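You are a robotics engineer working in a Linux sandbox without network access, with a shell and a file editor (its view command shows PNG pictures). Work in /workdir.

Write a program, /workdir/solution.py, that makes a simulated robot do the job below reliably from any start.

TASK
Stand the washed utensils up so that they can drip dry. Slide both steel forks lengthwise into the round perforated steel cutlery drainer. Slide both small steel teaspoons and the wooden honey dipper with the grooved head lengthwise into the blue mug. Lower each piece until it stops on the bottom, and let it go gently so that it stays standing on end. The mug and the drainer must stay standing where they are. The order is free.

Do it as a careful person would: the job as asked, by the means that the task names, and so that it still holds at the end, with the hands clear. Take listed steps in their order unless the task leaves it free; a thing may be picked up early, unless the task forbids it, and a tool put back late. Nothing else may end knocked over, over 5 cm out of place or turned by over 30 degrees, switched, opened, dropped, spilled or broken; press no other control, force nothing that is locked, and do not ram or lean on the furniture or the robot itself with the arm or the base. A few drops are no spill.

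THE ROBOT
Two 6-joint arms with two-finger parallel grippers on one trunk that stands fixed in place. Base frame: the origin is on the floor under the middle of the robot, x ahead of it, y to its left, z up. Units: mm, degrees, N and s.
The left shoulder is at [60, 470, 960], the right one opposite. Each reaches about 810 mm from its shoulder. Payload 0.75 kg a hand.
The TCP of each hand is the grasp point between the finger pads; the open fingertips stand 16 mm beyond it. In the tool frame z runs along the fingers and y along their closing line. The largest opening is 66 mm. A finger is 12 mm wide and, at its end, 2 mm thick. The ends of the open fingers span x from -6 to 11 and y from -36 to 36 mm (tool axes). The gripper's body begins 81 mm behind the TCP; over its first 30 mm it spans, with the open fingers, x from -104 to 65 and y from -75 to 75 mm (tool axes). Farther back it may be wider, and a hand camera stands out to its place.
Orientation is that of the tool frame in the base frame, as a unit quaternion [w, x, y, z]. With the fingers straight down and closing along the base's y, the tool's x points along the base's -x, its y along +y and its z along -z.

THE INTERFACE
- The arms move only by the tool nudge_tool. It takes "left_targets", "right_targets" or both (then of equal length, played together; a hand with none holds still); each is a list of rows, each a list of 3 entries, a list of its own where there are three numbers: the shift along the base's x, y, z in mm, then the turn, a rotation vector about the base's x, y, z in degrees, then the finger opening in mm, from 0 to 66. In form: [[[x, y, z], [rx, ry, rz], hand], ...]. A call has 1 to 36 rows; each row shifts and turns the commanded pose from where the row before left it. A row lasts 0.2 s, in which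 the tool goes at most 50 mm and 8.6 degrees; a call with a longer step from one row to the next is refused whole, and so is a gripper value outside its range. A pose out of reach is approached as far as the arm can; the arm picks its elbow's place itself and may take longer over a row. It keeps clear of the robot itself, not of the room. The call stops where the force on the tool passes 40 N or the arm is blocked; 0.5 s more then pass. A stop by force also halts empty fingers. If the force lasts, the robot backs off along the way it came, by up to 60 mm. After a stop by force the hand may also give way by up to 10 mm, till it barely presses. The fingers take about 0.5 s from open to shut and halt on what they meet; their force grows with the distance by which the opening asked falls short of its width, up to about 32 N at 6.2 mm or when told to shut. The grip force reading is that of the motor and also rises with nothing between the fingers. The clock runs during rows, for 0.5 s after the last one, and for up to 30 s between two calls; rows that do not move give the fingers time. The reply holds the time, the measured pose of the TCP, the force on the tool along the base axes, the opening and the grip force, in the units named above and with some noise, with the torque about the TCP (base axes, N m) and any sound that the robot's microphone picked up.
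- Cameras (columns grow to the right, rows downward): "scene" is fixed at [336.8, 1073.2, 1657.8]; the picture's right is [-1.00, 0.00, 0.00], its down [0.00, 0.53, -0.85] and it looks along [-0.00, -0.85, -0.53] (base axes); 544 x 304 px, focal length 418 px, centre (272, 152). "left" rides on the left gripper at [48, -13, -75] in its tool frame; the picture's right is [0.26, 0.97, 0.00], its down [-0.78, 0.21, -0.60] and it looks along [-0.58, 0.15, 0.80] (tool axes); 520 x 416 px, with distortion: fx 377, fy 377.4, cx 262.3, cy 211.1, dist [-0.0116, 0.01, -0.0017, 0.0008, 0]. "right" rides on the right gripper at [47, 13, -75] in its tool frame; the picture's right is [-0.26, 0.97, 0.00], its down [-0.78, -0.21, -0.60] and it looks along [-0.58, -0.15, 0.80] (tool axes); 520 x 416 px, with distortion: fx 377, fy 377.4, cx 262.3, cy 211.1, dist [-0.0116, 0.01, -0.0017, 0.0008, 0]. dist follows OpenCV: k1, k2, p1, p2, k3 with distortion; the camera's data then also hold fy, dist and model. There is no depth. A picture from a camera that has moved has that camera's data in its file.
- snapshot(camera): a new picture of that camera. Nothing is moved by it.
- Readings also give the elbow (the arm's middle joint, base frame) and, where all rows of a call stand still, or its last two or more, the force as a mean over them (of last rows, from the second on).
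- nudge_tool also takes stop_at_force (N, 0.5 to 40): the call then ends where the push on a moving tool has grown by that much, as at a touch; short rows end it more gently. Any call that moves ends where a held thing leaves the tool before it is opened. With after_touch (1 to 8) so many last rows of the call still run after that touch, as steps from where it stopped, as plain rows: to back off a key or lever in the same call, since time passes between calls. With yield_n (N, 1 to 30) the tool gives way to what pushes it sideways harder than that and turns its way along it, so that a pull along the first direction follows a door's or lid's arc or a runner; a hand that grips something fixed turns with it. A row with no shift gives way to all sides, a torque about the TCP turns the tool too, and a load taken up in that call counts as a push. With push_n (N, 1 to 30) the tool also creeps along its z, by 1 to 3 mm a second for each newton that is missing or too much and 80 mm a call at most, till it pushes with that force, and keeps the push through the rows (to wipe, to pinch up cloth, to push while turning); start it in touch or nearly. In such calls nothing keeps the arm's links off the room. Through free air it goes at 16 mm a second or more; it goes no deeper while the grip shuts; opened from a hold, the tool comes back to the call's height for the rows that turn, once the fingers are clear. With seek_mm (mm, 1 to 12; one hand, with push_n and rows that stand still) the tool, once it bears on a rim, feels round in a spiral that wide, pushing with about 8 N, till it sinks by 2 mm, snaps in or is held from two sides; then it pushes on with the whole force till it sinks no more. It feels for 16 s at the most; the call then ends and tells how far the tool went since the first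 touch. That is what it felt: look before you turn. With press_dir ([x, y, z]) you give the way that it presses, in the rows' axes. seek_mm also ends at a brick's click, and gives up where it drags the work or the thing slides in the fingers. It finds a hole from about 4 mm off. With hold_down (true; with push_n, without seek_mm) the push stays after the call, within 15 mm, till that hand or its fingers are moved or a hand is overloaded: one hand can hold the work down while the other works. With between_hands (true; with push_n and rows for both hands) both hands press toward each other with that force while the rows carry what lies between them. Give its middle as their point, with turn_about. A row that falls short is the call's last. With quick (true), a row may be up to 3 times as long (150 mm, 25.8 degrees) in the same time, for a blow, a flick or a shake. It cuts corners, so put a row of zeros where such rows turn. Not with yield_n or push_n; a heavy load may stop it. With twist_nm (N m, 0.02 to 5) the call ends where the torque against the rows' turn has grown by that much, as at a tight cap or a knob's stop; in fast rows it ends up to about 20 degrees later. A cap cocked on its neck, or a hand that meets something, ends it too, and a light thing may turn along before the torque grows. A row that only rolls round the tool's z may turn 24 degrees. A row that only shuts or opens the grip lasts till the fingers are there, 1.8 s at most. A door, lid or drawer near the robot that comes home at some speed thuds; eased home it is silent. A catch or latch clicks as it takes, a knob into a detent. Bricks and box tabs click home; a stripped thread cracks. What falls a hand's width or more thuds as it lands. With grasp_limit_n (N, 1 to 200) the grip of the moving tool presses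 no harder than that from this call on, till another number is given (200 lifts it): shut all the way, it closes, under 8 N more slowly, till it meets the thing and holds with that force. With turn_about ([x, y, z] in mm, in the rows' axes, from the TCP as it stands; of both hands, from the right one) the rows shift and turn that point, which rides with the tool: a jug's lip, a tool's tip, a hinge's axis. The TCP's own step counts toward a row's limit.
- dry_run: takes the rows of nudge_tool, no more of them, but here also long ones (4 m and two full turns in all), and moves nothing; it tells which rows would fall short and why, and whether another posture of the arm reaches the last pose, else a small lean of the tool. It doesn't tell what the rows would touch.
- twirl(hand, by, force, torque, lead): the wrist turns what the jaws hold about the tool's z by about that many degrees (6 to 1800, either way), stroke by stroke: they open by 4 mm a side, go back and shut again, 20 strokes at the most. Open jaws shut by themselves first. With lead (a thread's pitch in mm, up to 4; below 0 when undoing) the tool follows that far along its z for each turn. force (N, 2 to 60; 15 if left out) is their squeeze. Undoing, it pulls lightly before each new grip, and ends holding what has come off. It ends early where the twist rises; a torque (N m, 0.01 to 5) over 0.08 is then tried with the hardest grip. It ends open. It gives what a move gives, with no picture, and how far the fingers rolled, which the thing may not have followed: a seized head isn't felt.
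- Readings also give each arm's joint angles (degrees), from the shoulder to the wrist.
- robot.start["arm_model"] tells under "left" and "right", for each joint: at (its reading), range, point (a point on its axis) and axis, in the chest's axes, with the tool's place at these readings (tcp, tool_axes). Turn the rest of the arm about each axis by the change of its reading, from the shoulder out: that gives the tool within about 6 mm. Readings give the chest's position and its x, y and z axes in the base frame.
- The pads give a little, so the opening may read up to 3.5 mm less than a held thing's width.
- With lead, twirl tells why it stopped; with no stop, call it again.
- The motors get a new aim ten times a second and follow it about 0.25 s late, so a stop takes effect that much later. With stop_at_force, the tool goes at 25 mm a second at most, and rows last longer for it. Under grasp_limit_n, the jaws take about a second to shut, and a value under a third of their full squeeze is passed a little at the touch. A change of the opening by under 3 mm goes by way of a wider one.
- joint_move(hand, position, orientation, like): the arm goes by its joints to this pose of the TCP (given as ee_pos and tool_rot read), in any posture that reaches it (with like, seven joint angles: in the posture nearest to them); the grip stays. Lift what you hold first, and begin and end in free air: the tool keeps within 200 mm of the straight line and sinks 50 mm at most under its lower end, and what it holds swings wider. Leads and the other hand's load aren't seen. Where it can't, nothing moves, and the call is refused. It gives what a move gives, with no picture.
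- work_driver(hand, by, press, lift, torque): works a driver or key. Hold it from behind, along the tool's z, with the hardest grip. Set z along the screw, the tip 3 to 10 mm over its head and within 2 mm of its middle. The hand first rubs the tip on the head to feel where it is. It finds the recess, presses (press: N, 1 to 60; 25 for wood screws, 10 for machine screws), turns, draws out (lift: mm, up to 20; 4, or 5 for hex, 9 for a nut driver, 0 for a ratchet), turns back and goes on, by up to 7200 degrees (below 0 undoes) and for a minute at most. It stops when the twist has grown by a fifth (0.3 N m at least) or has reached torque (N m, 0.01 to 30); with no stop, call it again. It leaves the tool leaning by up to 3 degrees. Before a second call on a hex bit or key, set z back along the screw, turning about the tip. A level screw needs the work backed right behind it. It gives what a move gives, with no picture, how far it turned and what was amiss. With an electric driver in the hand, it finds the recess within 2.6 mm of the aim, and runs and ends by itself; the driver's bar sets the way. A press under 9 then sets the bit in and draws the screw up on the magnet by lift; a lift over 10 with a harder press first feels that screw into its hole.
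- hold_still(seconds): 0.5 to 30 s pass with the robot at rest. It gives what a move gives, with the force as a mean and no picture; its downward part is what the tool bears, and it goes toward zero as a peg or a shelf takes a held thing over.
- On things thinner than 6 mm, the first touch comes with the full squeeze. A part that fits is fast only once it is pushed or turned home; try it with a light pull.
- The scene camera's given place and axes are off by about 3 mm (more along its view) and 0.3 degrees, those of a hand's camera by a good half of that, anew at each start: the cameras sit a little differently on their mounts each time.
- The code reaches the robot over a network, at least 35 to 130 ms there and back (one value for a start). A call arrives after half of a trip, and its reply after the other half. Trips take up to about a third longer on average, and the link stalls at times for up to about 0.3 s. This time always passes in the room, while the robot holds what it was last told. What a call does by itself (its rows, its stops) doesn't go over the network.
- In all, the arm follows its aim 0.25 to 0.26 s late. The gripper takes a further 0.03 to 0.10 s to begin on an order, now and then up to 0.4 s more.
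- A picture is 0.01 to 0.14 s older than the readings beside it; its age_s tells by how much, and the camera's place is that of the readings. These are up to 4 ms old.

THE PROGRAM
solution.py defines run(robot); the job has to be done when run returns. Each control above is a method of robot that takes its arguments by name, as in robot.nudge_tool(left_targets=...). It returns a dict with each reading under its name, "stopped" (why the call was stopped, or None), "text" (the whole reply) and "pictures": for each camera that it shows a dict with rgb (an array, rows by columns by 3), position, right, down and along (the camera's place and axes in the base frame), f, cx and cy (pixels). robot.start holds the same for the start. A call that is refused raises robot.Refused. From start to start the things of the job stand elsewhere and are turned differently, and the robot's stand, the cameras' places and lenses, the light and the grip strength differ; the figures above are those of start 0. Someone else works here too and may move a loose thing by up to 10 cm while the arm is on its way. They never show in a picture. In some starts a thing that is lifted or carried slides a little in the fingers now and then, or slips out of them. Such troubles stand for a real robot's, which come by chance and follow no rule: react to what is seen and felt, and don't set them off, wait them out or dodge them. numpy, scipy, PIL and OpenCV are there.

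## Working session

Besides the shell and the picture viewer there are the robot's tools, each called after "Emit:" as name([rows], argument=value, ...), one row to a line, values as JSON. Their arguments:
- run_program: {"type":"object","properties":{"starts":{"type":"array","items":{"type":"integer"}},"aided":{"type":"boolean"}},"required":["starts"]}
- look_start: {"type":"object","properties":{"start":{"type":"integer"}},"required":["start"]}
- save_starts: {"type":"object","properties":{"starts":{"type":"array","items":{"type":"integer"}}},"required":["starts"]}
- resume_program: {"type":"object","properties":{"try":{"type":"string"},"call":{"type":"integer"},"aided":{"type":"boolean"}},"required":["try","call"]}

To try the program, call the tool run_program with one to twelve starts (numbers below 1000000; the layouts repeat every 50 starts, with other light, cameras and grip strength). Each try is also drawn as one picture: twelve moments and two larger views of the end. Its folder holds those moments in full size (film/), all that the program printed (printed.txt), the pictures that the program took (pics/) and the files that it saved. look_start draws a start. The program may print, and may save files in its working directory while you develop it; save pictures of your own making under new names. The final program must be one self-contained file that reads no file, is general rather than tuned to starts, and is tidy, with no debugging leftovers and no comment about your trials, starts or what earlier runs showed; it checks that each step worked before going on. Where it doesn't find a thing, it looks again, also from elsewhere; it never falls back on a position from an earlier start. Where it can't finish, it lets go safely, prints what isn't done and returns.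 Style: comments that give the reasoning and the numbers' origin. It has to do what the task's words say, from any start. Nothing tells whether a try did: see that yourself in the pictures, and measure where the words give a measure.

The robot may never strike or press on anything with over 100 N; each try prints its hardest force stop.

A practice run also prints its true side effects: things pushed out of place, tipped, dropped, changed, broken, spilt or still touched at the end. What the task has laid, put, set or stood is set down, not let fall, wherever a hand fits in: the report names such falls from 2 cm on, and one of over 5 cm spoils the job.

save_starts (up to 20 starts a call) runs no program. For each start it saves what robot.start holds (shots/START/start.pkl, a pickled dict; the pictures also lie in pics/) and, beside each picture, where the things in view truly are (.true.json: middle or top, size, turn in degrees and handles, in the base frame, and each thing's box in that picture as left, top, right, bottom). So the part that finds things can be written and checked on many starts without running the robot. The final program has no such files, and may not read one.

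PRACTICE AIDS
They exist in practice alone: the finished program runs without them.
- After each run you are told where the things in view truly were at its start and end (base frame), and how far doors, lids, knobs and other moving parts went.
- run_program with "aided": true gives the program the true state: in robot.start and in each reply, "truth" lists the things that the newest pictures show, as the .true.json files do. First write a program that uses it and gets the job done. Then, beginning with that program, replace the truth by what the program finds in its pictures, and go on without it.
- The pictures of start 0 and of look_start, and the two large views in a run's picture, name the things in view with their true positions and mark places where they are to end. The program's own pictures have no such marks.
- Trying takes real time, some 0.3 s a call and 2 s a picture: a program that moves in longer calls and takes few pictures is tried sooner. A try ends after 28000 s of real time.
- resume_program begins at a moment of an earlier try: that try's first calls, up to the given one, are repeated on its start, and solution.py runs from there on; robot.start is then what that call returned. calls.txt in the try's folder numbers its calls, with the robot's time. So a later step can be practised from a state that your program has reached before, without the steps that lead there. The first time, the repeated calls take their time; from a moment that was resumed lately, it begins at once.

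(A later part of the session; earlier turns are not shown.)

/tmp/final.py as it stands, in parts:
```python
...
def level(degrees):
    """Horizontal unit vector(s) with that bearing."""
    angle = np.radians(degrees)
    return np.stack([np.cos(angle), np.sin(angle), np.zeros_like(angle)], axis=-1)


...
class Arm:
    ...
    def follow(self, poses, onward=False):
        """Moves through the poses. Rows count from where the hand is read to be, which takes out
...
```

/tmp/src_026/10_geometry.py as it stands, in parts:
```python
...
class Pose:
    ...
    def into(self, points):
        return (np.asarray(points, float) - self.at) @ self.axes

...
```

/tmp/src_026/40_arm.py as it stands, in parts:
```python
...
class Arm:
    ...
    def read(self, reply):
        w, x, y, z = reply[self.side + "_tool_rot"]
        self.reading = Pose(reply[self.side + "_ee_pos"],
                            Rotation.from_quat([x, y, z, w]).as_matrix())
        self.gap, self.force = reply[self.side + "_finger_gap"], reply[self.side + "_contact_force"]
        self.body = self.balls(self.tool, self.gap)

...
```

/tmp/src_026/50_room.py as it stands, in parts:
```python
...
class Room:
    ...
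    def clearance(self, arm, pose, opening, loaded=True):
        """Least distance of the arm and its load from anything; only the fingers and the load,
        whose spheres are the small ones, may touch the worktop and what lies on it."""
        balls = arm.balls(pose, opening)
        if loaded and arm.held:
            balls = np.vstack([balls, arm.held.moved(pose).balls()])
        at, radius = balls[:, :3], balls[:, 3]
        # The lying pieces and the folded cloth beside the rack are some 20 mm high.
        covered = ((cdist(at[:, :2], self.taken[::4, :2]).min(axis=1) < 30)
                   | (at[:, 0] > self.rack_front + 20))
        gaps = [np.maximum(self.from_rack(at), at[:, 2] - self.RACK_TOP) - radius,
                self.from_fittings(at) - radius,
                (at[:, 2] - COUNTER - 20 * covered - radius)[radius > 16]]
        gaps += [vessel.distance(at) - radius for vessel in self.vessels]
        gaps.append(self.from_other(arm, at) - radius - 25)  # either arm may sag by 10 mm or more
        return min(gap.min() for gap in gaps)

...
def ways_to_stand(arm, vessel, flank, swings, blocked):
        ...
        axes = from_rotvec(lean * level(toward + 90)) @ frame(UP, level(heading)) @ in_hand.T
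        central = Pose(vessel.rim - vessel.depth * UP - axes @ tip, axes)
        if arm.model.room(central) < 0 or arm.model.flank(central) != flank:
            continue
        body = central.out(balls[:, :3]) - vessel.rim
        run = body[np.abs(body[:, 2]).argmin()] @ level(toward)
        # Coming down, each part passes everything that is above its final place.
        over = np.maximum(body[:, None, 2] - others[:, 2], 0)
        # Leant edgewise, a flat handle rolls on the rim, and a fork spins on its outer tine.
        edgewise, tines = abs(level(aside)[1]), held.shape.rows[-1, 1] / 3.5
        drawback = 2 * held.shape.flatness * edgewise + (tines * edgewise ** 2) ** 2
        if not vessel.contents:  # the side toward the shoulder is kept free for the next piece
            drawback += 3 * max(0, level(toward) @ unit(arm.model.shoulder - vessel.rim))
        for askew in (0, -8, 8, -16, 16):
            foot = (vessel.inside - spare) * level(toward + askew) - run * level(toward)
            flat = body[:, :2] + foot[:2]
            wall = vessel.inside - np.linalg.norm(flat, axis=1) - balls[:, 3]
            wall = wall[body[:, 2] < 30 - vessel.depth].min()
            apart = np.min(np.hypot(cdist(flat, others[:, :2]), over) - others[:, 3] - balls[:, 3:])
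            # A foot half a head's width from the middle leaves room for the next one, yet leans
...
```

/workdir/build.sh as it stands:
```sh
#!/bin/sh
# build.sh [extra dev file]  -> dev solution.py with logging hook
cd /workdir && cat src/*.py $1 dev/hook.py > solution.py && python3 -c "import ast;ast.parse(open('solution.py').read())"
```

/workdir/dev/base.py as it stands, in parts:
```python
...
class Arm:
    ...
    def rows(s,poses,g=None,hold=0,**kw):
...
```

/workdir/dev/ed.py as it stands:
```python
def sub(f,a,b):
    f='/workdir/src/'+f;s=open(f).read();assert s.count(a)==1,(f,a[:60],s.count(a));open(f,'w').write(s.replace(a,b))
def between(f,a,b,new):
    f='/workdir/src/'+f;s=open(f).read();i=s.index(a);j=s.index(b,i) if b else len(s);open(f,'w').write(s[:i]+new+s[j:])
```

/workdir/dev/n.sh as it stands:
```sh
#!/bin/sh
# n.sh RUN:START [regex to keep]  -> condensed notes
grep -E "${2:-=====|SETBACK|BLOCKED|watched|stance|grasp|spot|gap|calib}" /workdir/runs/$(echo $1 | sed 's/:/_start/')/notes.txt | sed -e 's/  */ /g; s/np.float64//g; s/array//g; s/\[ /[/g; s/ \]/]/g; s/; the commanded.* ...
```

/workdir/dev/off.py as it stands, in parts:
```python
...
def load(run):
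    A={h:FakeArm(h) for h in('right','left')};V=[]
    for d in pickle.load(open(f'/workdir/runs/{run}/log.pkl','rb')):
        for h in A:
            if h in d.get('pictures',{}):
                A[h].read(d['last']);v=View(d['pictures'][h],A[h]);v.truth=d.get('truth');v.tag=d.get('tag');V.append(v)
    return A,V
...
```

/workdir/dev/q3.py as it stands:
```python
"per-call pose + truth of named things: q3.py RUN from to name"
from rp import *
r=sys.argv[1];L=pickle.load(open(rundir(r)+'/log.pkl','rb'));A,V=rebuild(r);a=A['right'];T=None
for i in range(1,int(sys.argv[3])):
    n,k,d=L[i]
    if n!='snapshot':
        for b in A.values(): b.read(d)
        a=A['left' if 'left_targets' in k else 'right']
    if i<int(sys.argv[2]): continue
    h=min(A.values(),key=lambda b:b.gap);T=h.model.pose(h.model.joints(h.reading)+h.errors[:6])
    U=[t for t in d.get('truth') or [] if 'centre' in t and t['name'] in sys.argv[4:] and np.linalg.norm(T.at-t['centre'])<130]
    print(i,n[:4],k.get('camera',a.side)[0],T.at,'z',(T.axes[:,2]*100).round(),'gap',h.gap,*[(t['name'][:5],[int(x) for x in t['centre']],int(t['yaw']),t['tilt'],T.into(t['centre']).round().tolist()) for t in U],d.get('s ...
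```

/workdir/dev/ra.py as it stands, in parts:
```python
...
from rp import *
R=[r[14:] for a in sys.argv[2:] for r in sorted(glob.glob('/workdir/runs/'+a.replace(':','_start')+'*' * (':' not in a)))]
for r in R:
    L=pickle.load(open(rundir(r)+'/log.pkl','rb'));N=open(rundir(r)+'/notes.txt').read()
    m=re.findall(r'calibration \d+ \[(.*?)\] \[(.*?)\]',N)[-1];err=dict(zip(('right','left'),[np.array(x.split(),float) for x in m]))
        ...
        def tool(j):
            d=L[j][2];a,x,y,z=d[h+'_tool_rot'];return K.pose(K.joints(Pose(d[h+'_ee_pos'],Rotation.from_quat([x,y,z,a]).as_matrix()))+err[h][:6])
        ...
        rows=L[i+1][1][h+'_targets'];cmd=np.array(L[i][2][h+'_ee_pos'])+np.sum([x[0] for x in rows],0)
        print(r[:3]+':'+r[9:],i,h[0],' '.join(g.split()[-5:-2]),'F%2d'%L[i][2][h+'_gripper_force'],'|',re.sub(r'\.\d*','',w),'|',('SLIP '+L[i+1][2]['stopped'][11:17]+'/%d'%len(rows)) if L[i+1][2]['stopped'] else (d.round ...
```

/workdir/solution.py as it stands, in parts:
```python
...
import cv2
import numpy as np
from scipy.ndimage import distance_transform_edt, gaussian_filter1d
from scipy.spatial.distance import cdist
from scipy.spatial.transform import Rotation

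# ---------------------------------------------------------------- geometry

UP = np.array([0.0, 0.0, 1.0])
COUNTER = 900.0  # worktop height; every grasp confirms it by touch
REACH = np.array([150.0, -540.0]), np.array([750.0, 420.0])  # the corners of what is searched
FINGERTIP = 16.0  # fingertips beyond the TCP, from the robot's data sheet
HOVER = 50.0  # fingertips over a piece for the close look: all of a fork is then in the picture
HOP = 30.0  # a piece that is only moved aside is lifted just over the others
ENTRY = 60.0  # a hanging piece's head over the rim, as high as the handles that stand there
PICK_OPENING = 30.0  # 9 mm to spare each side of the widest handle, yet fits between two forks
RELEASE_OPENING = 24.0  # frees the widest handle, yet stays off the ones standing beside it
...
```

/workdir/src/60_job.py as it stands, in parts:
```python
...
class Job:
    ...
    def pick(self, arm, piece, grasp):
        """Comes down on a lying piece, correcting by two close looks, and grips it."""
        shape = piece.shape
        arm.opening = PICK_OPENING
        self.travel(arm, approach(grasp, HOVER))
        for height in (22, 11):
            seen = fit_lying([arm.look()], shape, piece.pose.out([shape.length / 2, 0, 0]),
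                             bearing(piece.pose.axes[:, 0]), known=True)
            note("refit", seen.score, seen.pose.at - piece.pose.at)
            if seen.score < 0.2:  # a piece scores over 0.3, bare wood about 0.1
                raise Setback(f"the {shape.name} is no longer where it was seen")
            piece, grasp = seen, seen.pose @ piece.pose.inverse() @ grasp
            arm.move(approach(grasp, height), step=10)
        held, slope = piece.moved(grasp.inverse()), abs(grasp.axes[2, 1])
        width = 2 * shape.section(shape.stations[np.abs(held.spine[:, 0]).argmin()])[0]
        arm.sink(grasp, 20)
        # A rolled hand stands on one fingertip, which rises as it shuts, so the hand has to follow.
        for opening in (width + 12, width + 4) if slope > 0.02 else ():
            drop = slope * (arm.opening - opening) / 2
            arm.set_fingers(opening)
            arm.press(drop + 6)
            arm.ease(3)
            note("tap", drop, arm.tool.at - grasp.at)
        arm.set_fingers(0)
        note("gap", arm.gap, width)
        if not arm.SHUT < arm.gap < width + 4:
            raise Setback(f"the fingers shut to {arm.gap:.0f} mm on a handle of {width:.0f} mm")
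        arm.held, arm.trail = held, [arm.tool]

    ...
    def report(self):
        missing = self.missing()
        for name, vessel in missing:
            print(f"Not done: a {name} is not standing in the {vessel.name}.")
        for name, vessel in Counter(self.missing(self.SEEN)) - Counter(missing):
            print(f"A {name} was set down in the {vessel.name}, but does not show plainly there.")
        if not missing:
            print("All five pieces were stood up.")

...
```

```bash
cd /workdir/dev; python3 - <<'E'
s=open('ra.py').read()
s=s.replace("'sag',round(L[i+1][2][h+'_ee_pos'][2]-cmd[2]))","'sag',round(L[i+1][2][h+'_ee_pos'][2]-cmd[2]),'foot',min((t for t in L[i+1][2]['truth'] if 'foot_top_z' in t),key=lambda t:np.linalg.norm(tool(i+1).into(t['centre'])-[-70,0,5]))['foot_top_z'][0]-900)")
open('ra.py','w').write(s)
E
python3 ra.py fork 026 027 | cut -c1-120; python3 ra.py teaspoon 026 027 | cut -c1-120
```

```text
026:43 59 r 20 -5 0 F33 | 1 -80 -40 1 [ 0 97 -9] 86 | ([2, 2, -6], 'sag', -6, 'foot', 49.0)
026:43 113 r 20 0 0 F32 | 1 0 0 1 [-5 97 -9] 19 | ([1, -1, -3], 'sag', 0, 'foot', 48.0)
026:51 58 r 20 0 0 F27 | 1 -40 0 1 [ 48 195 -17] 69 | ([-1, -3, 4], 'sag', -12, 'foot', 45.0)
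026:51 109 r 20 0 0 F28 | 1 0 0 1 [-0 97 -9] 20 | ([1, -2, 3], 'sag', 1, 'foot', 47.0)
026:53 59 r 20 0 0 F33 | 1 -20 0 1 [73  94 -9] 58 | ([-1, -3, 3], 'sag', -7, 'foot', 49.0)
026:53 115 r 20 0 0 F33 | -1 0 -40 1 [0 0 0] 23 | ([2, 3, 3], 'sag', -5, 'foot', 44.0)
026:81 57 r 20 0 0 F23 | 1 -40 0 1 [ 49 195  -18] 64 | ([0, 5, -9], 'sag', -14, 'foot', 44.0)
026:81 108 r 20 0 0 F24 | 1 0 0 1 [-0 97 -9] 21 | ([1, -1, -6], 'sag', -2, 'foot', 43.0)
026:82 61 r 20 0 0 F24 | 1 -60 -40 1 [ 41 194 -19] 89 | ([1, 1, -2], 'sag', -14, 'foot', 43.0)
026:82 117 r 20 0 0 F25 | 1 0 0 1 [-5 97 -9] 18 | ([1, 0, -3], 'sag', -8, 'foot', 53.0)
026:9 87 r 20 0 0 F27 | 1 -40 0 1 [ 51 194 -19] 63 | ([0, -1, 0], 'sag', -4, 'foot', 47.0)
026:9 144 r 20 -5 0 F27 | 1 0 0 1 [ 0 97 -9] 23 | ([0, -1, 5], 'sag', 2, 'foot', 50.0)
026:94 84 r 20 0 0 F32 | 1 0 40 1 [ 47 195 -16] 78 | ([3, 3, -4], 'sag', -10, 'foot', 44.0)
026:94 139 r 20 0 0 F33 | 1 0 0 1 [-0 97 -9] 20 | ([3, -2, -3], 'sag', 0, 'foot', 44.0)
026:99 59 r 20 0 0 F30 | -1 60 0 1 [50  0  0] 54 | ([2, 1, 9], 'sag', -14, 'foot', 40.0)
026:99 176 r 20 0 0 F30 | 1 0 0 1 [-9 97  -9] 18 | ([0, -2, 1], 'sag', 1, 'foot', 48.0)
027:57 61 r 28 -5 0 F32 | 1 -80 -40 1 [-0 97 -8] 90 | SLIP row 22/23
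027:57 557 r 20 0 0 F32 | -1 0 -40 1 [ 32 -52  -8] 63 | ([3, -1, -5], 'sag', -8, 'foot', 47.0)
027:57 613 r 20 0 0 F32 | 1 0 0 1 [ 48 195  -17] 25 | ([-1, -1, 2], 'sag', -1, 'foot', 42.0)
027:62 57 r 20 0 0 F28 | 1 -40 0 1 [ 51 195  -17] 68 | SLIP row 17/19
027:62 144 r 20 0 0 F27 | 1 0 0 1 [49 84  -8] 21 | ([0, 0, -3], 'sag', -7, 'foot', 49.0)
027:62 455 r 20 0 0 F27 | 1 0 0 1 [109  77  -8] 22 | ([2, -1, -3], 'sag', -12, 'foot', 46.0)
027:65 60 r 28 0 0 F29 | 1 -40 0 1 [50  97 -9] 40 | ([6, 4, -8], 'sag', -14, 'foot', 45.0)
027:65 115 r 20 0 0 F30 | -1 60 -40 1 [0 0 0] 24 | ([-4, 3, -2], 'sag', -19, 'foot', 39.0)
027:65 483 r 20 0 0 F29 | -1 60 -40 2 [0 0 0] 24 | ([-3, 3, -3], 'sag', -19, 'foot', 39.0)
027:73 86 r 20 0 0 F32 | 1 0 40 1 [ 51 194 -18] 85 | ([-2, -4, 5], 'sag', -9, 'foot', 46.0)
027:73 512 r 20 0 0 F33 | 1 -40 0 1 [ 98 194 -18] 55 | ([-2, -5, 6], 'sag', -10, 'foot', 45.0)
027:83 60 r 20 0 0 F32 | 1 -40 0 2 [ 8 97 -9] 68 | ([4, 3, -2], 'sag', -3, 'foot', 48.0)
027:83 117 r 20 0 0 F32 | 1 0 0 1 [ 0 97 -9] 20 | ([6, 1, -5], 'sag', 1, 'foot', 48.0)
027:89 59 r 28 0 0 F32 | 1 -40 0 1 [ 70 194 -17] 59 | ([2, 2, 2], 'sag', -11, 'foot', 44.0)
027:89 144 r 20 0 0 F33 | 1 0 0 1 [62 96 -8] 20 | ([2, 0, -4], 'sag', 2, 'foot', 45.0)
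027:97 60 r 20 0 0 F29 | 1 -80 -40 1 [ 26 193 -18] 73 | ([2, 3, -2], 'sag', -8, 'foot', 46.0)
027:97 383 r 20 0 0 F29 | 1 -20 0 1 [93  97 -9] 70 | ([2, 0, -3], 'sag', -9, 'foot', 47.0)
027:99 59 r 20 0 0 F29 | -1 60 0 1 [50  0  0] 55 | ([3, 1, 8], 'sag', -13, 'foot', 41.0)
027:99 166 r 20 0 0 F29 | 1 0 0 1 [-11  96 -10 ] 18 | ([-1, -1, 1], 'sag', 0, 'foot', 48.0)
027:99 518 r 20 0 0 F30 | -1 80 0 1 [90  0  0] 43 | ([3, 0, 12], 'sag', -13, 'foot', 40.0)
026:43 174 l 14 0 0 F33 | 1 0 -40 1 [  77 -139   -6] 61 | ([-4, 2, -3], 'sag', 2, 'foot', 43.0)
026:43 227 l 14 -5 0 F33 | 1 0 -40 1 [50  0  0] 22 | ([-5, 1, -4], 'sag', 2, 'foot', 46.0)
026:51 170 l 14 0 0 F28 | -1 -100 40 1 [30 67 -3] 75 | ([-3, -5, -1], 'sag', -11, 'foot', 43.0)
026:51 226 l 14 -5 0 F28 | 1 0 -40 1 [  -1 -140    -3] 30 | ([4, -4, -4], 'sag', -1, 'foot', 44.0)
026:53 179 l 14 -5 0 F33 | 1 60 0 1 [ 31 -67  -3] 77 | ([3, 2, 5], 'sag', -7, 'foot', 48.0)
026:53 233 l 14 -5 0 F32 | 1 0 -40 1 [ -1 -70   -1] 22 | ([2, 0, 5], 'sag', -4, 'foot', 50.0)
026:81 170 l 14 0 0 F23 | -1 -40 40 1 [90  0  0] 53 | ([3, 9, -9], 'sag', -25, 'foot', 32.0)
026:81 253 l 14 0 0 F23 | 1 20 0 1 [ 91 -70   -1] 37 | ([-3, 2, -1], 'sag', -10, 'foot', 42.0)
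026:82 180 l 14 -5 0 F24 | 1 0 -40 1 [0 0 0] 21 | ([-2, 1, -1], 'sag', -6, 'foot', 44.0)
026:82 262 l 14 0 0 F25 | 1 0 -40 1 [90  0  0] 36 | ([-3, 2, -1], 'sag', 3, 'foot', 49.0)
026:9 208 l 14 -5 0 F28 | 1 0 0 1 [  -3 -140    -3] 28 | ([3, 0, -2], 'sag', 1, 'foot', 47.0)
026:9 267 l 14 0 0 F28 | -1 0 40 1 [90  0  0] 48 | ([-1, -2, 1], 'sag', -5, 'foot', 34.0)
026:94 199 l 14 -5 0 F33 | 1 -20 -40 1 [   0 -140    -4] 36 | ([-6, 6, 5], 'sag', 2, 'foot', 42.0)
026:94 252 l 14 0 0 F33 | 1 60 -40 2 [-45  -37  -6] 107 | ([0, 12, 3], 'sag', -11, 'foot', 45.0)
026:99 244 l 14 -5 0 F30 | 1 0 0 1 [  -1 -140    -3] 29 | ([1, 1, 1], 'sag', 3, 'foot', 44.0)
026:99 331 l 14 0 0 F30 | -1 0 40 1 [122 119  -7] 39 | ([1, -2, 0], 'sag', -11, 'foot', 50.0)
027:57 181 l 14 0 0 F33 | 1 40 0 1 [ 36 -68  -3] 71 | ([3, -1, -2], 'sag', -8, 'foot', 48.0)
027:57 309 l 14 -5 0 F32 | 1 0 -40 1 [  -2 -140    -3] 32 | ([4, -2, -4], 'sag', -5, 'foot', 47.0)
027:62 243 l 14 -5 0 F28 | 1 0 -40 1 [  -3 -140   -3] 31 | ([4, -4, -6], 'sag', -2, 'foot', 48.0)
027:62 297 l 14 0 0 F28 | -1 -140 40 2 [-67 -19  -3] 113 | ([-5, -7, -5], 'sag', -16, 'foot', 43.0)
027:65 201 l 20 -5 0 F30 | 1 0 -40 1 [0 0 0] 19 | ([-1, 3, 5], 'sag', -11, 'foot', 47.0)
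027:65 304 l 14 0 0 F30 | 1 -20 -40 1 [90  0  0] 50 | ([0, 1, 4], 'sag', 1, 'foot', 48.0)
027:73 186 l 14 -5 0 F32 | 1 0 0 1 [  -3 -140    -3] 32 | ([3, -1, -1], 'sag', 2, 'foot', 44.0)
027:73 325 l 14 5 0 F33 | -1 20 40 2 [40 57 -3] 27 | ([-2, -1, 4], 'sag', -3, 'foot', 46.0)
027:83 177 l 14 -5 0 F33 | 1 0 0 1 [  -0 -140    -2 ] 29 | ([-1, 1, 4], 'sag', 0, 'foot', 42.0)
027:83 231 l 20 -5 0 F32 | 1 0 0 1 [90  0  0] 56 | ([-4, 7, -2], 'sag', -12, 'foot', 17.0)
027:89 205 l 14 -5 0 F32 | 1 0 0 1 [  -2  -140    -3] 29 | ([-4, 1, 4], 'sag', -1, 'foot', 43.0)
027:89 263 l 14 0 0 F32 | -1 0 40 1 [ 71 138  -6] 53 | ([5, 2, -1], 'sag', -12, 'foot', 45.0)
027:97 163 l 14 0 0 F29 | 1 20 0 1 [ 70 -67   -3] 57 | ([0, 2, 2], 'sag', -5, 'foot', 56.0)
027:97 220 l 14 -5 0 F29 | 1 0 -40 1 [50  0  0] 22 | ([0, 3, 6], 'sag', 2, 'foot', 42.0)
027:99 232 l 14 -5 0 F29 | 1 0 0 1 [  -2 -140    -2] 32 | ([2, 0, 1], 'sag', -2, 'foot', 42.0)
027:99 318 l 14 0 0 F30 | -1 20 40 2 [85 60 -3] 37 | ([1, -1, 3], 'sag', -1, 'foot', 50.0)
```

```bash
cd /workdir; cat dev/hook.py | head -50; sed -n 55,63p runs/027_start99/calls.txt | cut -c1-200; cat > dev/mkx.py <<'E'
"mkx.py RUN call chunk -> /workdir/solution.py replaying that call's rows in chunks, with truth"
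import pickle,sys,glob
d=sorted(glob.glob('/workdir/runs/'+sys.argv[1].replace(':','_start')))[-1]
L=pickle.load(open(d+'/log.pkl','rb'));(key,rows),=L[int(sys.argv[2])][1].items()
open('/workdir/solution.py','w').write(f'''
import numpy as np
from scipy.spatial.transform import Rotation
ROWS={rows!r}
def run(robot):
    h={key[:-8]!r};n={int(sys.argv[3])}
    def show(i,d):
        w,x,y,z=d[h+"_tool_rot"];R=Rotation.from_quat([x,y,z,w]).as_matrix();p=np.array(d[h+"_ee_pos"])
        T=[t for t in d["truth"] if t["name"] in("fork","teaspoon","small spoon") and "centre" in t]
        t=min(T,key=lambda t:np.linalg.norm((t["centre"]-p)@R-[-70,0,5]))
        print(i,p,d[h+"_finger_gap"],d[h+"_contact_force"],((t["centre"]-p)@R).round(1),t["tilt"],round(np.degrees(np.arccos(-R[2,2]))),t["yaw"],t["foot_top_z"][0],d["stopped"] or "")
    show(-1,robot.start)
    for i in range(0,len(ROWS),n):
        show(i,robot.nudge_tool(**{{h+"_targets":ROWS[i:i+n]}}))
''')
E
python3 dev/mkx.py 027:99 60 1
```

```text
# ---- dev hook
import pickle as _pk, traceback as _tb
np.set_printoptions(precision=1,suppress=True,linewidth=200)
_LOG=[]
_NF=open('notes.txt','w')
def note(*a): print(f'[{len(_LOG)-1}]',*[round(float(x),2) if isinstance(x,(float,np.floating)) else x for x in a],file=_NF,flush=True)
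def _slim(d):
    d=dict(d);d['pictures']={k:{**p,'rgb':cv2.imencode('.png',np.ascontiguousarray(p['rgb']))[1]} for k,p in d.get('pictures',{}).items()};return d
class _Rec:
    def __init__(s,r): s._r=r;s.start=r.start;s.Refused=r.Refused;_LOG.append(('start',{},_slim(r.start)))
    def __getattr__(s,n):
        def f(**k):
            d=getattr(s._r,n)(**k);_LOG.append((n,k,_slim(d)));return d
        return f
_run=run
def run(robot):
    try: _run(_Rec(robot))
    finally: _pk.dump(_LOG,open('log.pkl','wb'))
55 103.0 s nudge_tool
56 104.2 s nudge_tool
57 105.4 s nudge_tool
58 106.7 s nudge_tool
59 108.2 s nudge_tool
60 120.0 s nudge_tool
61 123.0 s nudge_tool
62 131.2 s nudge_tool
63 136.0 s nudge_tool
```

Emit:
resume_program(try="027_start99", call=59, aided=true)

```text
start 99: the program ran to its end; ended at 126 s after 21 calls; force stops 0; side effects: fork is still touched; picture: runs/028_start99/film.png
truly, at the start (base frame, mm): fork middle [288.0, -305.0, 911.0], turned 91.0 degrees; fork middle [351.0, -236.0, 911.0], turned -82.0 degrees; teaspoon middle [305.0, 97.0, 907.0], turned 150.0 degrees; small spoon middle [359.0, 234.0, 902.0], turned 0.0 degrees; honey dipper middle [419.0, -228.0, 909.0], turned 0.0 degrees; mug middle [311.0, -59.0, 947.0], turned 96.0 degrees; black plate middle [469.0, 21.0, 1168.0], turned -80.0 degrees; drinking glass middle [505.0, -53.0, 1034.0], turned -89.0 degrees; drinking glass middle [541.0, 113.0, 1034.0], turned -10.0 degrees; deep bowl middle [570.0, 38.0, 1158.0], turned -77.0 degrees; drinking glass middle [573.0, -41.0, 1034.0], turned -69.0 degrees; bamboo dish rack middle [601.0, 44.0, 1021.0], turned -80.0 degrees; flowered plate middle [617.0, 47.0, 1183.0], turned -77.0 degrees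; cutlery drainer middle [560.0, -179.0, 967.0], turned -72.0 degrees; grey-rimmed plate middle [645.0, 56.0, 1158.0], turned -78.0 degrees; drinking glass middle [642.0, -29.0, 1034.0], turned -51.0 degrees
truly, at the end (base frame, mm): fork middle [360.0, -213.0, 1040.0], turned -47.0 degrees; fork middle [355.0, -235.0, 911.0], turned -85.0 degrees; teaspoon middle [305.0, 97.0, 907.0], turned 150.0 degrees; small spoon middle [359.0, 234.0, 902.0], turned 0.0 degrees; honey dipper middle [419.0, -228.0, 909.0], turned 0.0 degrees; mug middle [311.0, -59.0, 947.0], turned 96.0 degrees; drinking glass middle [505.0, -53.0, 1034.0], turned -89.0 degrees; black plate middle [469.0, 21.0, 1168.0], turned -80.0 degrees; cutlery drainer middle [560.0, -179.0, 967.0], turned -72.0 degrees; drinking glass middle [573.0, -41.0, 1034.0], turned -69.0 degrees; nylon fork middle [649.0, -164.0, 998.0], turned -21.0 degrees; dish cloth middle [567.0, -314.0, 910.0], its own corners [[466.0, -270.0, 903.0], [474.0, -368.0, 912.0], [664.0, -330.0, 919.0], [662.0, -284.0, 903.0]], 39% lying open; deep bowl middle [570.0, 38.0, 1158.0], turned -77.0 degrees; drinking glass middle [642.0, -29.0, 1034.0], turned -51.0 degrees; utensil pot middle [659.0, -138.0, 963.0], turned -90.0 degrees; deep nylon spoon middle [687.0, -148.0, 1021.0], turned -61.0 degrees
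truly, parts that move: tap spout turns from -15 (shut) to 50 (open) degrees: 0 at the start, 0 to 0 on the way, 0 at the end
-1 [ 286.7 -378.1  919. ] 10.4 [-0.3, -0.6, 3.0] [-73.8   1.6  10.1] 0 2 91.0 900.0 
0 [ 296.9 -377.   930.9] 10.4 [-11.5, -6.2, -4.3] [-72.7   1.5  11.3] 5 3 93.0 897.0 
1 [ 308.1 -374.9  939.8] 10.4 [-10.8, -5.1, -4.8] [-73.    1.8   9.9] 9 7 97.0 894.0 
2 [ 319.2 -371.5  949.6] 10.4 [-10.7, -6.7, -4.6] [-72.8   1.1  10.3] 14 12 100.0 891.0 
3 [ 330.9 -366.9  959.5] 10.4 [-10.2, -7.6, -4.5] [-72.6   0.4  10.1] 18 16 103.0 889.0 
4 [ 340.9 -361.3  970.6] 10.4 [-10.4, -7.2, -4.2] [-72.2   0.6  10.7] 23 20 106.0 887.0 
5 [ 349.1 -351.9  981. ] 10.4 [-10.5, -8.4, -4.6] [-72.4  -0.8  11. ] 28 25 109.0 886.0 
6 [ 357.5 -343.4  989.3] 10.4 [-10.7, -9.3, -5.3] [-72.   -0.4  11.1] 32 29 112.0 885.0 
7 [ 365.3 -335.6 1000.8] 10.4 [-10.9, -10.7, -5.4] [-71.6  -0.9  11.5] 37 33 115.0 885.0 
8 [ 371.5 -326.1 1011.8] 10.4 [-9.4, -10.5, -5.0] [-71.8  -0.8  11.2] 42 38 119.0 886.0 
9 [ 374.9 -317.1 1021.6] 10.4 [-8.9, -10.9, -5.7] [-71.8  -0.9  11.7] 46 42 122.0 887.0 
10 [ 379.3 -304.9 1031.4] 10.4 [-8.4, -12.0, -5.4] [-71.3  -0.5  12.7] 51 46 125.0 888.0 
11 [ 381.3 -292.8 1041.8] 10.4 [-8.8, -13.2, -5.0] [-71.5  -0.7  15.1] 57 50 128.0 889.0 
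12 [ 382.2 -279.9 1050.8] 10.4 [-9.1, -13.7, -4.7] [-71.    0.1  17. ] 62 55 134.0 892.0 
13 [ 381.3 -267.  1061.4] 10.4 [1.3, 0.3, 4.1] [-71.1  -0.3  18.4] 67 59 137.0 897.0 
14 [ 377.4 -256.9 1066.9] 10.4 [2.5, 2.4, 4.5] [-70.8  -0.1  19. ] 72 64 143.0 899.0 
15 [ 374.3 -245.7 1075.6] 10.4 [-0.6, -3.2, 2.5] [-70.   -0.4  20.6] 78 68 148.0 905.0 
16 [ 370.  -235.2 1083.5] 10.4 [3.8, 4.2, 3.4] [-68.3  -0.5  31.1] 89 72 -141.0 911.0 
17 [ 364.8 -225.2 1092.5] 10.4 [3.5, 5.3, 4.5] [-69.2  -2.6  31.3] 94 77 -47.0 920.0 
18 [ 357.3 -216.4 1100.7] 10.4 [6.8, 15.7, -1.3] [-69.4  -3.3  26.5] 95 81 -38.0 930.0 
19 [ 349.9 -209.1 1110.5] 10.4 [6.4, 15.5, -2.2] [-70.2  -2.6  19.5] 95 85 -40.0 941.0 
20 [ 349.  -209.2 1111.1] 10.4 [4.9, 12.7, -2.2] [-70.1  -2.6  16.5] 93 86 -47.0 942.0
```

```bash
cd /workdir; python3 dev/mkx.py 027:62 58 1
```

```text
(no output)
```

Emit:
resume_program(try="027_start62", call=57, aided=true)

```text
start 62: the program ran to its end; ended at 114 s after 19 calls; force stops 0; side effects: none; picture: runs/029_start62/film.png
truly, at the start (base frame, mm): fork middle [345.0, -280.0, 911.0], turned -90.0 degrees; fork middle [405.0, -280.0, 911.0], turned -90.0 degrees; teaspoon middle [372.0, 106.0, 907.0], turned 17.0 degrees; small spoon middle [409.0, 234.0, 902.0], turned 0.0 degrees; honey dipper middle [469.0, -228.0, 909.0], turned 0.0 degrees; mug middle [349.0, -50.0, 947.0], turned 104.0 degrees; black plate middle [519.0, 21.0, 1168.0], turned -80.0 degrees; drinking glass middle [555.0, -53.0, 1034.0], turned -89.0 degrees; drinking glass middle [591.0, 113.0, 1034.0], turned -10.0 degrees; deep bowl middle [620.0, 38.0, 1158.0], turned -77.0 degrees; drinking glass middle [623.0, -41.0, 1034.0], turned -69.0 degrees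; bamboo dish rack middle [651.0, 44.0, 1021.0], turned -80.0 degrees; cutlery drainer middle [610.0, -179.0, 967.0], turned -72.0 degrees; flowered plate middle [667.0, 47.0, 1183.0], turned -77.0 degrees; drinking glass middle [692.0, -28.0, 1034.0], turned -51.0 degrees; grey-rimmed plate middle [695.0, 56.0, 1158.0], turned -78.0 degrees
truly, at the end (base frame, mm): fork middle [412.0, -171.0, 911.0], turned -120.0 degrees; fork middle [405.0, -280.0, 911.0], turned -90.0 degrees; teaspoon middle [372.0, 106.0, 907.0], turned 17.0 degrees; small spoon middle [409.0, 234.0, 902.0], turned 0.0 degrees; honey dipper middle [469.0, -228.0, 909.0], turned 0.0 degrees; drinking glass middle [555.0, -53.0, 1034.0], turned -89.0 degrees; mug middle [349.0, -50.0, 947.0], turned 104.0 degrees; black plate middle [519.0, 21.0, 1168.0], turned -80.0 degrees; cutlery drainer middle [610.0, -179.0, 967.0], turned -72.0 degrees; drinking glass middle [623.0, -41.0, 1034.0], turned -69.0 degrees; nylon fork middle [700.0, -164.0, 998.0], turned -21.0 degrees; deep bowl middle [620.0, 38.0, 1158.0], turned -77.0 degrees; dish cloth middle [617.0, -314.0, 910.0], its own corners [[516.0, -270.0, 903.0], [524.0, -367.0, 912.0], [714.0, -330.0, 919.0], [712.0, -284.0, 903.0]], 39% lying open; drinking glass middle [692.0, -28.0, 1034.0], turned -51.0 degrees; bamboo dish rack middle [651.0, 44.0, 1021.0], turned -80.0 degrees; utensil pot middle [709.0, -138.0, 963.0], turned -90.0 degrees
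-1 [ 346.  -207.3  915.4] 10.6 [-4.1, -2.1, 1.0] [-72.6  -2.7   5.5] 0 2 -90.0 900.0 
0 [ 356.6 -196.3  928.9] 10.6 [0.1, 0.8, -8.1] [-73.2  -2.6   5.2] 4 4 -92.0 901.0 
1 [ 364.7 -186.6  939.1] 10.6 [-1.8, 1.1, -8.3] [-73.   -2.3   4.3] 9 9 -94.0 897.0 
2 [ 375.2 -178.6  951.3] 10.6 [0.9, 2.4, -6.5] [-73.2  -3.    5.3] 14 14 -97.0 895.0 
3 [ 384.  -171.8  961.3] 10.6 [2.4, 3.0, -6.1] [-73.2  -2.1   4.6] 19 18 -99.0 892.0 
4 [ 391.8 -167.2  971.9] 10.6 [14.9, 9.7, 1.9] [-73.8  -2.9   4.4] 24 23 -101.0 890.0 
5 [ 398.9 -163.4  983.4] 10.6 [14.8, 11.3, 1.1] [-74.2  -2.6   4.1] 29 28 -104.0 889.0 
6 [ 406.5 -160.8  995.4] 10.6 [15.3, 10.3, 1.3] [-74.9  -2.    4.6] 33 33 -106.0 889.0 
7 [ 411.8 -158.9 1007.9] 10.6 [14.1, 9.5, 2.2] [-74.9  -2.1   3.9] 38 38 -108.0 890.0 
8 [ 416.9 -159.  1019.8] 10.6 [14.5, 8.1, 2.5] [-74.8  -1.4   4.2] 43 43 -111.0 892.0 
9 [ 420.2 -158.6 1032.4] 0.0 [15.4, 8.5, 1.7] [-94.2  -2.9  63.5] 10 48 -119.0 895.0 
10 [ 420.1 -160.8 1040.4] 0.0 [-9.9, -5.7, -3.9] [-108.5   -5.4   71.5] 0 51 -120.0 900.0 stopped in row 1 (right hand): the held thing left the tool; the commanded pose is now the measured one
11 [ 423.7 -156.9 1042.2] 0.0 [13.8, 7.8, 0.7] [-117.2   -5.7   61.4] 0 55 -120.0 900.0 
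12 [ 424.4 -159.  1053.2] 0.0 [14.2, 7.7, 1.2] [-131.    -7.1   57.5] 0 60 -120.0 900.0 
13 [ 422.9 -161.3 1064.1] 0.0 [14.4, 6.5, 1.1] [-144.2   -7.5   52.9] 0 65 -120.0 900.0 
14 [ 421.  -163.  1074.4] 0.0 [14.5, 5.3, 0.7] [-157.4   -6.9   44.9] 0 70 -120.0 900.0 
15 [ 417.9 -164.  1086.2] 0.0 [13.8, 6.2, -0.7] [-171.5   -6.    36.5] 0 75 -120.0 900.0 
16 [ 413.4 -166.  1097.4] 0.0 [12.8, 8.0, 0.8] [-184.5   -4.7   26.5] 0 80 -120.0 900.0 
17 [ 408.5 -168.1 1107.7] 0.0 [12.9, 6.9, 1.1] [-196.    -2.6   16.6] 0 85 -120.0 900.0 
18 [ 408.2 -168.2 1108.6] 0.0 [11.9, 7.3, 0.9] [-197.    -1.8   15.7] 0 86 -120.0 900.0
```

```bash
cd /workdir; ./build.sh; cd dev; ./n.sh 027:99 'refit|sink|gap|grasp|watched' 200 | head -8;  ./n.sh 027:99 'refit|sink|gap|grasp|watched' 200 | tail -6; python3 q3.py 027:99 50 61 fork | cut -c1-200; python3 q3.py 027:99 158 168 fork | cut -c1-200; python3 rp.py 027:99 2 1.2 46-52 && echo ok
```

```text
[45] grasp fork 20 0 0 84.65 0.0
[47] refit 0.36 [-0.3 3.7 0.]
[49] refit 0.29 [-0.1 0.2 0.]
[55] sink [12.4 9.2 7. 4.4 2.6 2.4] [1.3 -2.3 2.4] 2.51
[59] gap 10.4 10.76
[72] watched 2 [4.3 -1.6 0.] 0.22 [-3.2 -0. 12.4]
[123] grasp fork none
[123] grasp fork 98 0 0 56.4 0.0
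[505] grasp fork 20 0 0 84.8 0.0
[507] refit 0.35 [-0.8 2.9 0.]
[509] refit 0.29 [-0.1 -0. 0.]
[514] sink [10.1 7.8 5.1 3. 2.5] [1.5 -1. 2.5] 2.41
[518] gap 10.4 10.76
[531] watched 2 [1.2 0.9 0.] 0.28 [-2.9 0. 8.5]
50 nudg r [ 285.9 -381.5  927. ] z [   0.    0. -100.] gap 30.0 ('fork', [288, -305, 911], 91, 0, [-76.0, -2.0, 16.0]) 
51 nudg r [ 286.1 -381.4  923.9] z [   0.    0. -100.] gap 30.0 ('fork', [288, -305, 911], 91, 0, [-76.0, -2.0, 13.0]) 
52 nudg r [ 285.8 -381.1  921.7] z [   0.    0. -100.] gap 30.0 ('fork', [288, -305, 911], 91, 0, [-76.0, -3.0, 11.0]) 
53 nudg r [ 285.2 -382.2  919.1] z [   0.    0. -100.] gap 30.0 ('fork', [288, -305, 911], 91, 0, [-77.0, -3.0, 8.0]) 
54 nudg r [ 285.7 -383.1  917.3] z [   0.    0. -100.] gap 29.6 ('fork', [288, -305, 911], 91, 0, [-78.0, -3.0, 6.0]) 
55 nudg r [ 286.5 -383.2  917.1] z [   1.    0. -100.] gap 28.8 ('fork', [288, -305, 911], 91, 0, [-78.0, -2.0, 6.0]) 
56 nudg r [ 286.2 -383.1  917.2] z [   1.    0. -100.] gap 29.2 ('fork', [288, -305, 911], 91, 0, [-78.0, -2.0, 6.0]) 
57 nudg r [ 285.7 -382.7  917.4] z [   0.   -0. -100.] gap 29.6 ('fork', [288, -305, 911], 91, 0, [-78.0, -3.0, 6.0]) 
58 nudg r [ 285.2 -382.7  917.5] z [   0.   -0. -100.] gap 30.4 ('fork', [288, -305, 911], 91, 0, [-78.0, -3.0, 6.0]) 
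59 nudg r [ 284.3 -381.8  917.5] z [  -0.    0. -100.] gap 10.4 ('fork', [287, -304, 911], 91, 0, [-78.0, -3.0, 7.0]) 
60 nudg r [ 346.2 -207.2 1114.7] z [ 87. -48.  -5.] gap 10.4 ('fork', [356, -212, 1039], -68, 92, [-75.0, -2.0, 15.0]) 
158 nudg r [ 376.2 -193.2  919.9] z [  -0.   -1. -100.] gap 30.4 ('fork', [387, -264, 911], -83, 0, [-71.0, 3.0, 10.0]) 
159 nudg r [ 375.9 -193.5  917.2] z [  -0.   -1. -100.] gap 30.4 ('fork', [387, -264, 911], -83, 0, [-71.0, 3.0, 7.0]) 
160 nudg r [ 375.9 -193.2  915.5] z [   0.   -1. -100.] gap 30.4 ('fork', [387, -264, 911], -83, 0, [-72.0, 3.0, 5.0]) 
161 nudg r [ 376.2 -193.2  915.5] z [   0.   -1. -100.] gap 30.4 ('fork', [387, -264, 911], -83, 0, [-72.0, 3.0, 5.0]) 
162 nudg r [ 376.4 -193.3  915.5] z [   0.   -1. -100.] gap 31.2 ('fork', [387, -264, 911], -83, 0, [-71.0, 2.0, 5.0]) 
163 nudg r [ 375.9 -193.4  915.5] z [   0.   -1. -100.] gap 30.4 ('fork', [387, -264, 911], -83, 0, [-71.0, 3.0, 5.0]) 
164 nudg r [ 376.1 -193.1  915.6] z [   0.   -1. -100.] gap 30.4 ('fork', [387, -264, 911], -83, 0, [-72.0, 3.0, 5.0]) 
165 nudg r [ 375.9 -193.1  915.6] z [   0.   -1. -100.] gap 30.0 ('fork', [387, -264, 911], -83, 0, [-72.0, 3.0, 5.0]) 
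166 nudg r [ 375.  -193.6  915.6] z [  -0.   -1. -100.] gap 10.4 ('fork', [387, -264, 911], -83, 0, [-71.0, 4.0, 5.0]) 
167 nudg r [ 386.4 -254.7 1118.4] z [-10.  99.  -4.] gap 10.4 ('fork', [387, -251, 1046], -98, 87, [-72.0, 2.0, 6.0]) 
ok
```

View /workdir/v/a.png

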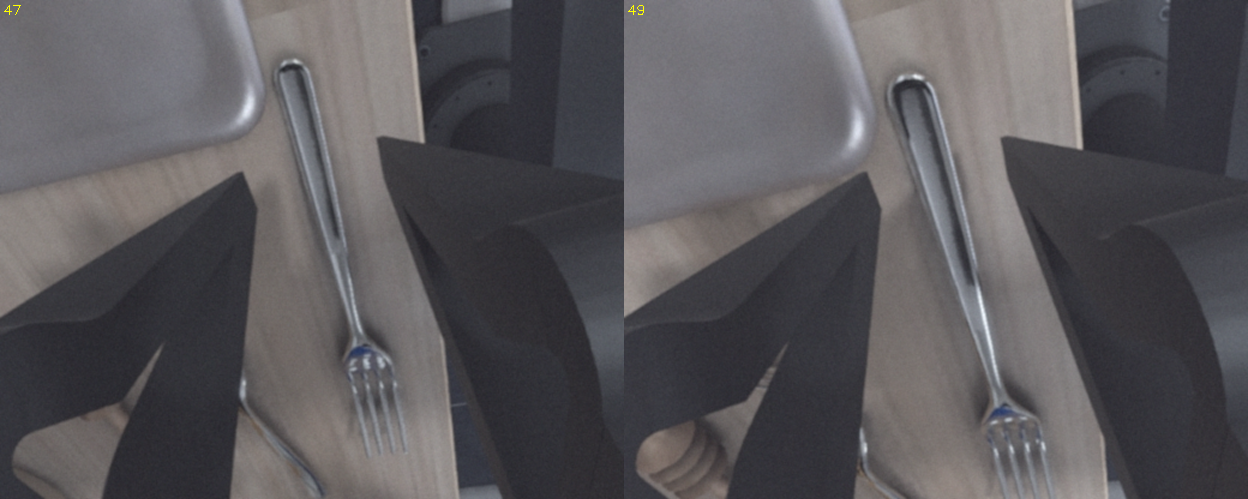

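```bash
cd /workdir; cp -r src /tmp/src_027; cd dev; cat > /tmp/e.py <<'E'
import sys; sys.path.insert(0,'/workdir/dev')
from ed import *
sub('60_job.py','''        # A rolled hand stands on one fingertip, which rises as it shuts, so the hand has to follow.
        for opening in (width + 12, width + 4) if slope > 0.02 else ():
''','''        # An open finger may stand on the sink's rim, and that of a rolled hand rises as it shuts.
        # Either would make the pinch too shallow, so the hand is pressed down again on the way.
        for opening in (width + 12, width + 4):
''')
sub('50_room.py','''        # The lying pieces and the folded cloth beside the rack are some 20 mm high.
        covered = ((cdist(at[:, :2], self.taken[::4, :2]).min(axis=1) < 30)
                   | (at[:, 0] > self.rack_front + 20))
''','''        # The lying pieces are some 20 mm high, and the folded cloth beside the rack some 15 mm.
        cover = np.maximum(20 * (cdist(at[:, :2], self.taken[::4, :2]).min(axis=1) < 30),
                           15 * (at[:, 0] > self.rack_front + 20))
''')
sub('50_room.py','COUNTER - 20 * covered - radius','COUNTER - cover - radius')
sub('50_room.py','''        # Leant edgewise, a flat handle rolls on the rim, and a fork spins on its outer tine.
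        edgewise, tines = abs(level(aside)[1]), held.shape.rows[-1, 1] / 3.5
        drawback = 2 * held.shape.flatness * edgewise + (tines * edgewise ** 2) ** 2
''','''        # Leant edgewise, a flat handle rolls on the rim, and a fork spins on its outer tine and
        # topples the other way, the more readily the less it leans.
        edgewise, tines = abs(level(aside)[1]), held.shape.rows[-1, 1]
        drawback = 2 * held.shape.flatness * edgewise + (5 * tines * edgewise ** 2 / lean) ** 2
''')
sub('60_job.py','Not done: a {name} is not standing in the','Not done: a {name} was not seen standing in the')
E
python3 /tmp/e.py; cd ..; ./final.sh /tmp/final.py; awk 'length>100{print FILENAME": "FNR": "$0}' /tmp/final.py; cat final.sh; cat dev/fake.py | head -80
```

```text
/tmp/final.py: 666:         """The worktop's front left corner, within 10 mm; stray patches of wood colour are ignored."""
#!/bin/sh
# the final file: no hook, no note(...) lines, no lines marked DEV
cat src/*.py | grep -v '^ *note(' | grep -v '# DEV$' > ${1:-solution.py}
"planner check without the simulator: python3 dev/fake.py FROM TO [verbose]"
import os;os.chdir('/workdir');os.environ['OMP_NUM_THREADS']=os.environ['OPENBLAS_NUM_THREADS']='1'
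from off import *
import off,types
from lay import things
JJ=[];NOTES=[];off.note=lambda*a:NOTES.append(a)
SH={'fork':FORK,'teaspoon':DEEP_SPOON,'small spoon':FLAT_SPOON,'honey dipper':DIPPER}
class A(Arm):
    tool=None
    def __init__(s,side): 
        s.tool=listed(PARKED[side]);Arm.__init__(s,types.SimpleNamespace(start=START),side);s.steep=0
    def follow(s,poses,onward=False):
        if poses is None: raise Setback('no way, line %s'%[sys._getframe(k).f_code.co_name for k in(1,2)])
        if s.held is not None and sys._getframe(1).f_code.co_name=='travel': NOTES.append(('steep',max(-p.axes[2,2] for p in poses),len(poses),float(max(JJ[0].room.off_worktop(s.held.moved(p).middle) for p in poses))))
        s.aim=s.tool=poses[-1];s.gap=max(s.opening,8);s.body=s.balls(s.tool,s.gap)
    def send(s,rows): s.gap=max(s.opening,8)
    def look(s,*a): c=s.tool@s.lens.eye();return types.SimpleNamespace(camera=lambda:c,against=lambda*a:0)
    def sink(s,goal,*a): s.follow([goal]);return 0.
def build(n):
    T=[t for t in things(n) if 'centre' in t];g=lambda k:[t for t in T if t['name']==k]
    sh=np.array(g('small spoon')[0]['centre'])-[409,284,902];off.Arm=lambda r,side:A(side);J=Job(None)
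    m=g('mug')[0];J.mug.rim=np.array([*m['centre'][:2],995])-18.5*level(m['yaw']);J.mug.handle=m['yaw']
    J.drainer.rim=np.array([*(g('cutlery drainer')[0]['centre'] if g('cutlery drainer') else sh+[610,-129,0])[:2],1035.])
    P=Plan.__new__(Plan);x,y=np.mgrid[150:750:2.,-540:420:2.];P.points=np.dstack([x,y,x*0+906]);u=P.points-sh
    o=(u-[651,94,0])@turn('z',10);P.rack=np.maximum.accumulate((abs(o[...,0])<180)&(abs(o[...,1])<126),0);P.bare=(u[...,0]>295)&(u[...,1]>-315)&(u[...,1]<365)
    J.room=Room(J.arms,J.vessels,P);ps=[]
    for t in T:
        if t['name'] in SH:
            s=SH[t['name']];yaw=t['yaw']+{'small spoon':90,'honey dipper':-90}.get(t['name'],0)
            ps.append(Piece(s,Pose(np.array([*t['centre'][:2],900])-s.length/2*level(yaw),turn('z',yaw)),.5))
    J.lying=list(ps);J.survey=lambda:0;J.search=lambda*a:0;off.fit_hanging=lambda v,h,t:(h,np.zeros(3))
    for v in J.vessels: v.find=lambda a,v=v:v.rim.copy() if a else None;v.find_contents=v.find_handle=lambda a:0
    off.fit_lying=lambda v,s,m,y,known:Piece(s,Pose(m-s.length/2*level(y),turn('z',y)),.5)
    JJ[:]=[J];return J
def f(x): return '%.2g'%x if isinstance(x,float) and abs(x)<10 else '%d'%x if isinstance(x,float) else str(np.int32(x)).replace('\n','') if isinstance(x,(np.ndarray,list)) else str(x)
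if __name__=='__main__':
    off.print=lambda*a:0;ALL={}
    for n in range(int(sys.argv[1]),int(sys.argv[2])):
        NOTES.clear();t=time.time();J=build(n)
        try: J.work()
        except Setback as e: NOTES.append(('SETBACK',e))
        ALL[n]=list(NOTES)
        for a in NOTES:
            if len(sys.argv)>3 and a[0] in('=====','stance','raising','looked','steep','grasp') or a[0]=='SETBACK' or a[0]=='spot' : print(n,*map(f,a))
        if len(sys.argv)>3: print('time',time.time()-t)
    pickle.dump(ALL,open(f'/tmp/fake{sys.argv[1]}.pkl','wb'))
```

```bash
cd /workdir; cat > /tmp/e.py <<'E'
import sys; sys.path.insert(0,'/workdir/dev')
from ed import *
sub('30_things.py','''within 10 mm; stray patches of wood colour are ignored."""''','''within 10 mm; stray wood-like patches are ignored."""''')
E
python3 /tmp/e.py; ./build.sh; python3 -c "import ast;ast.parse(open('solution.py').read())"
```

```text
(no output)
```

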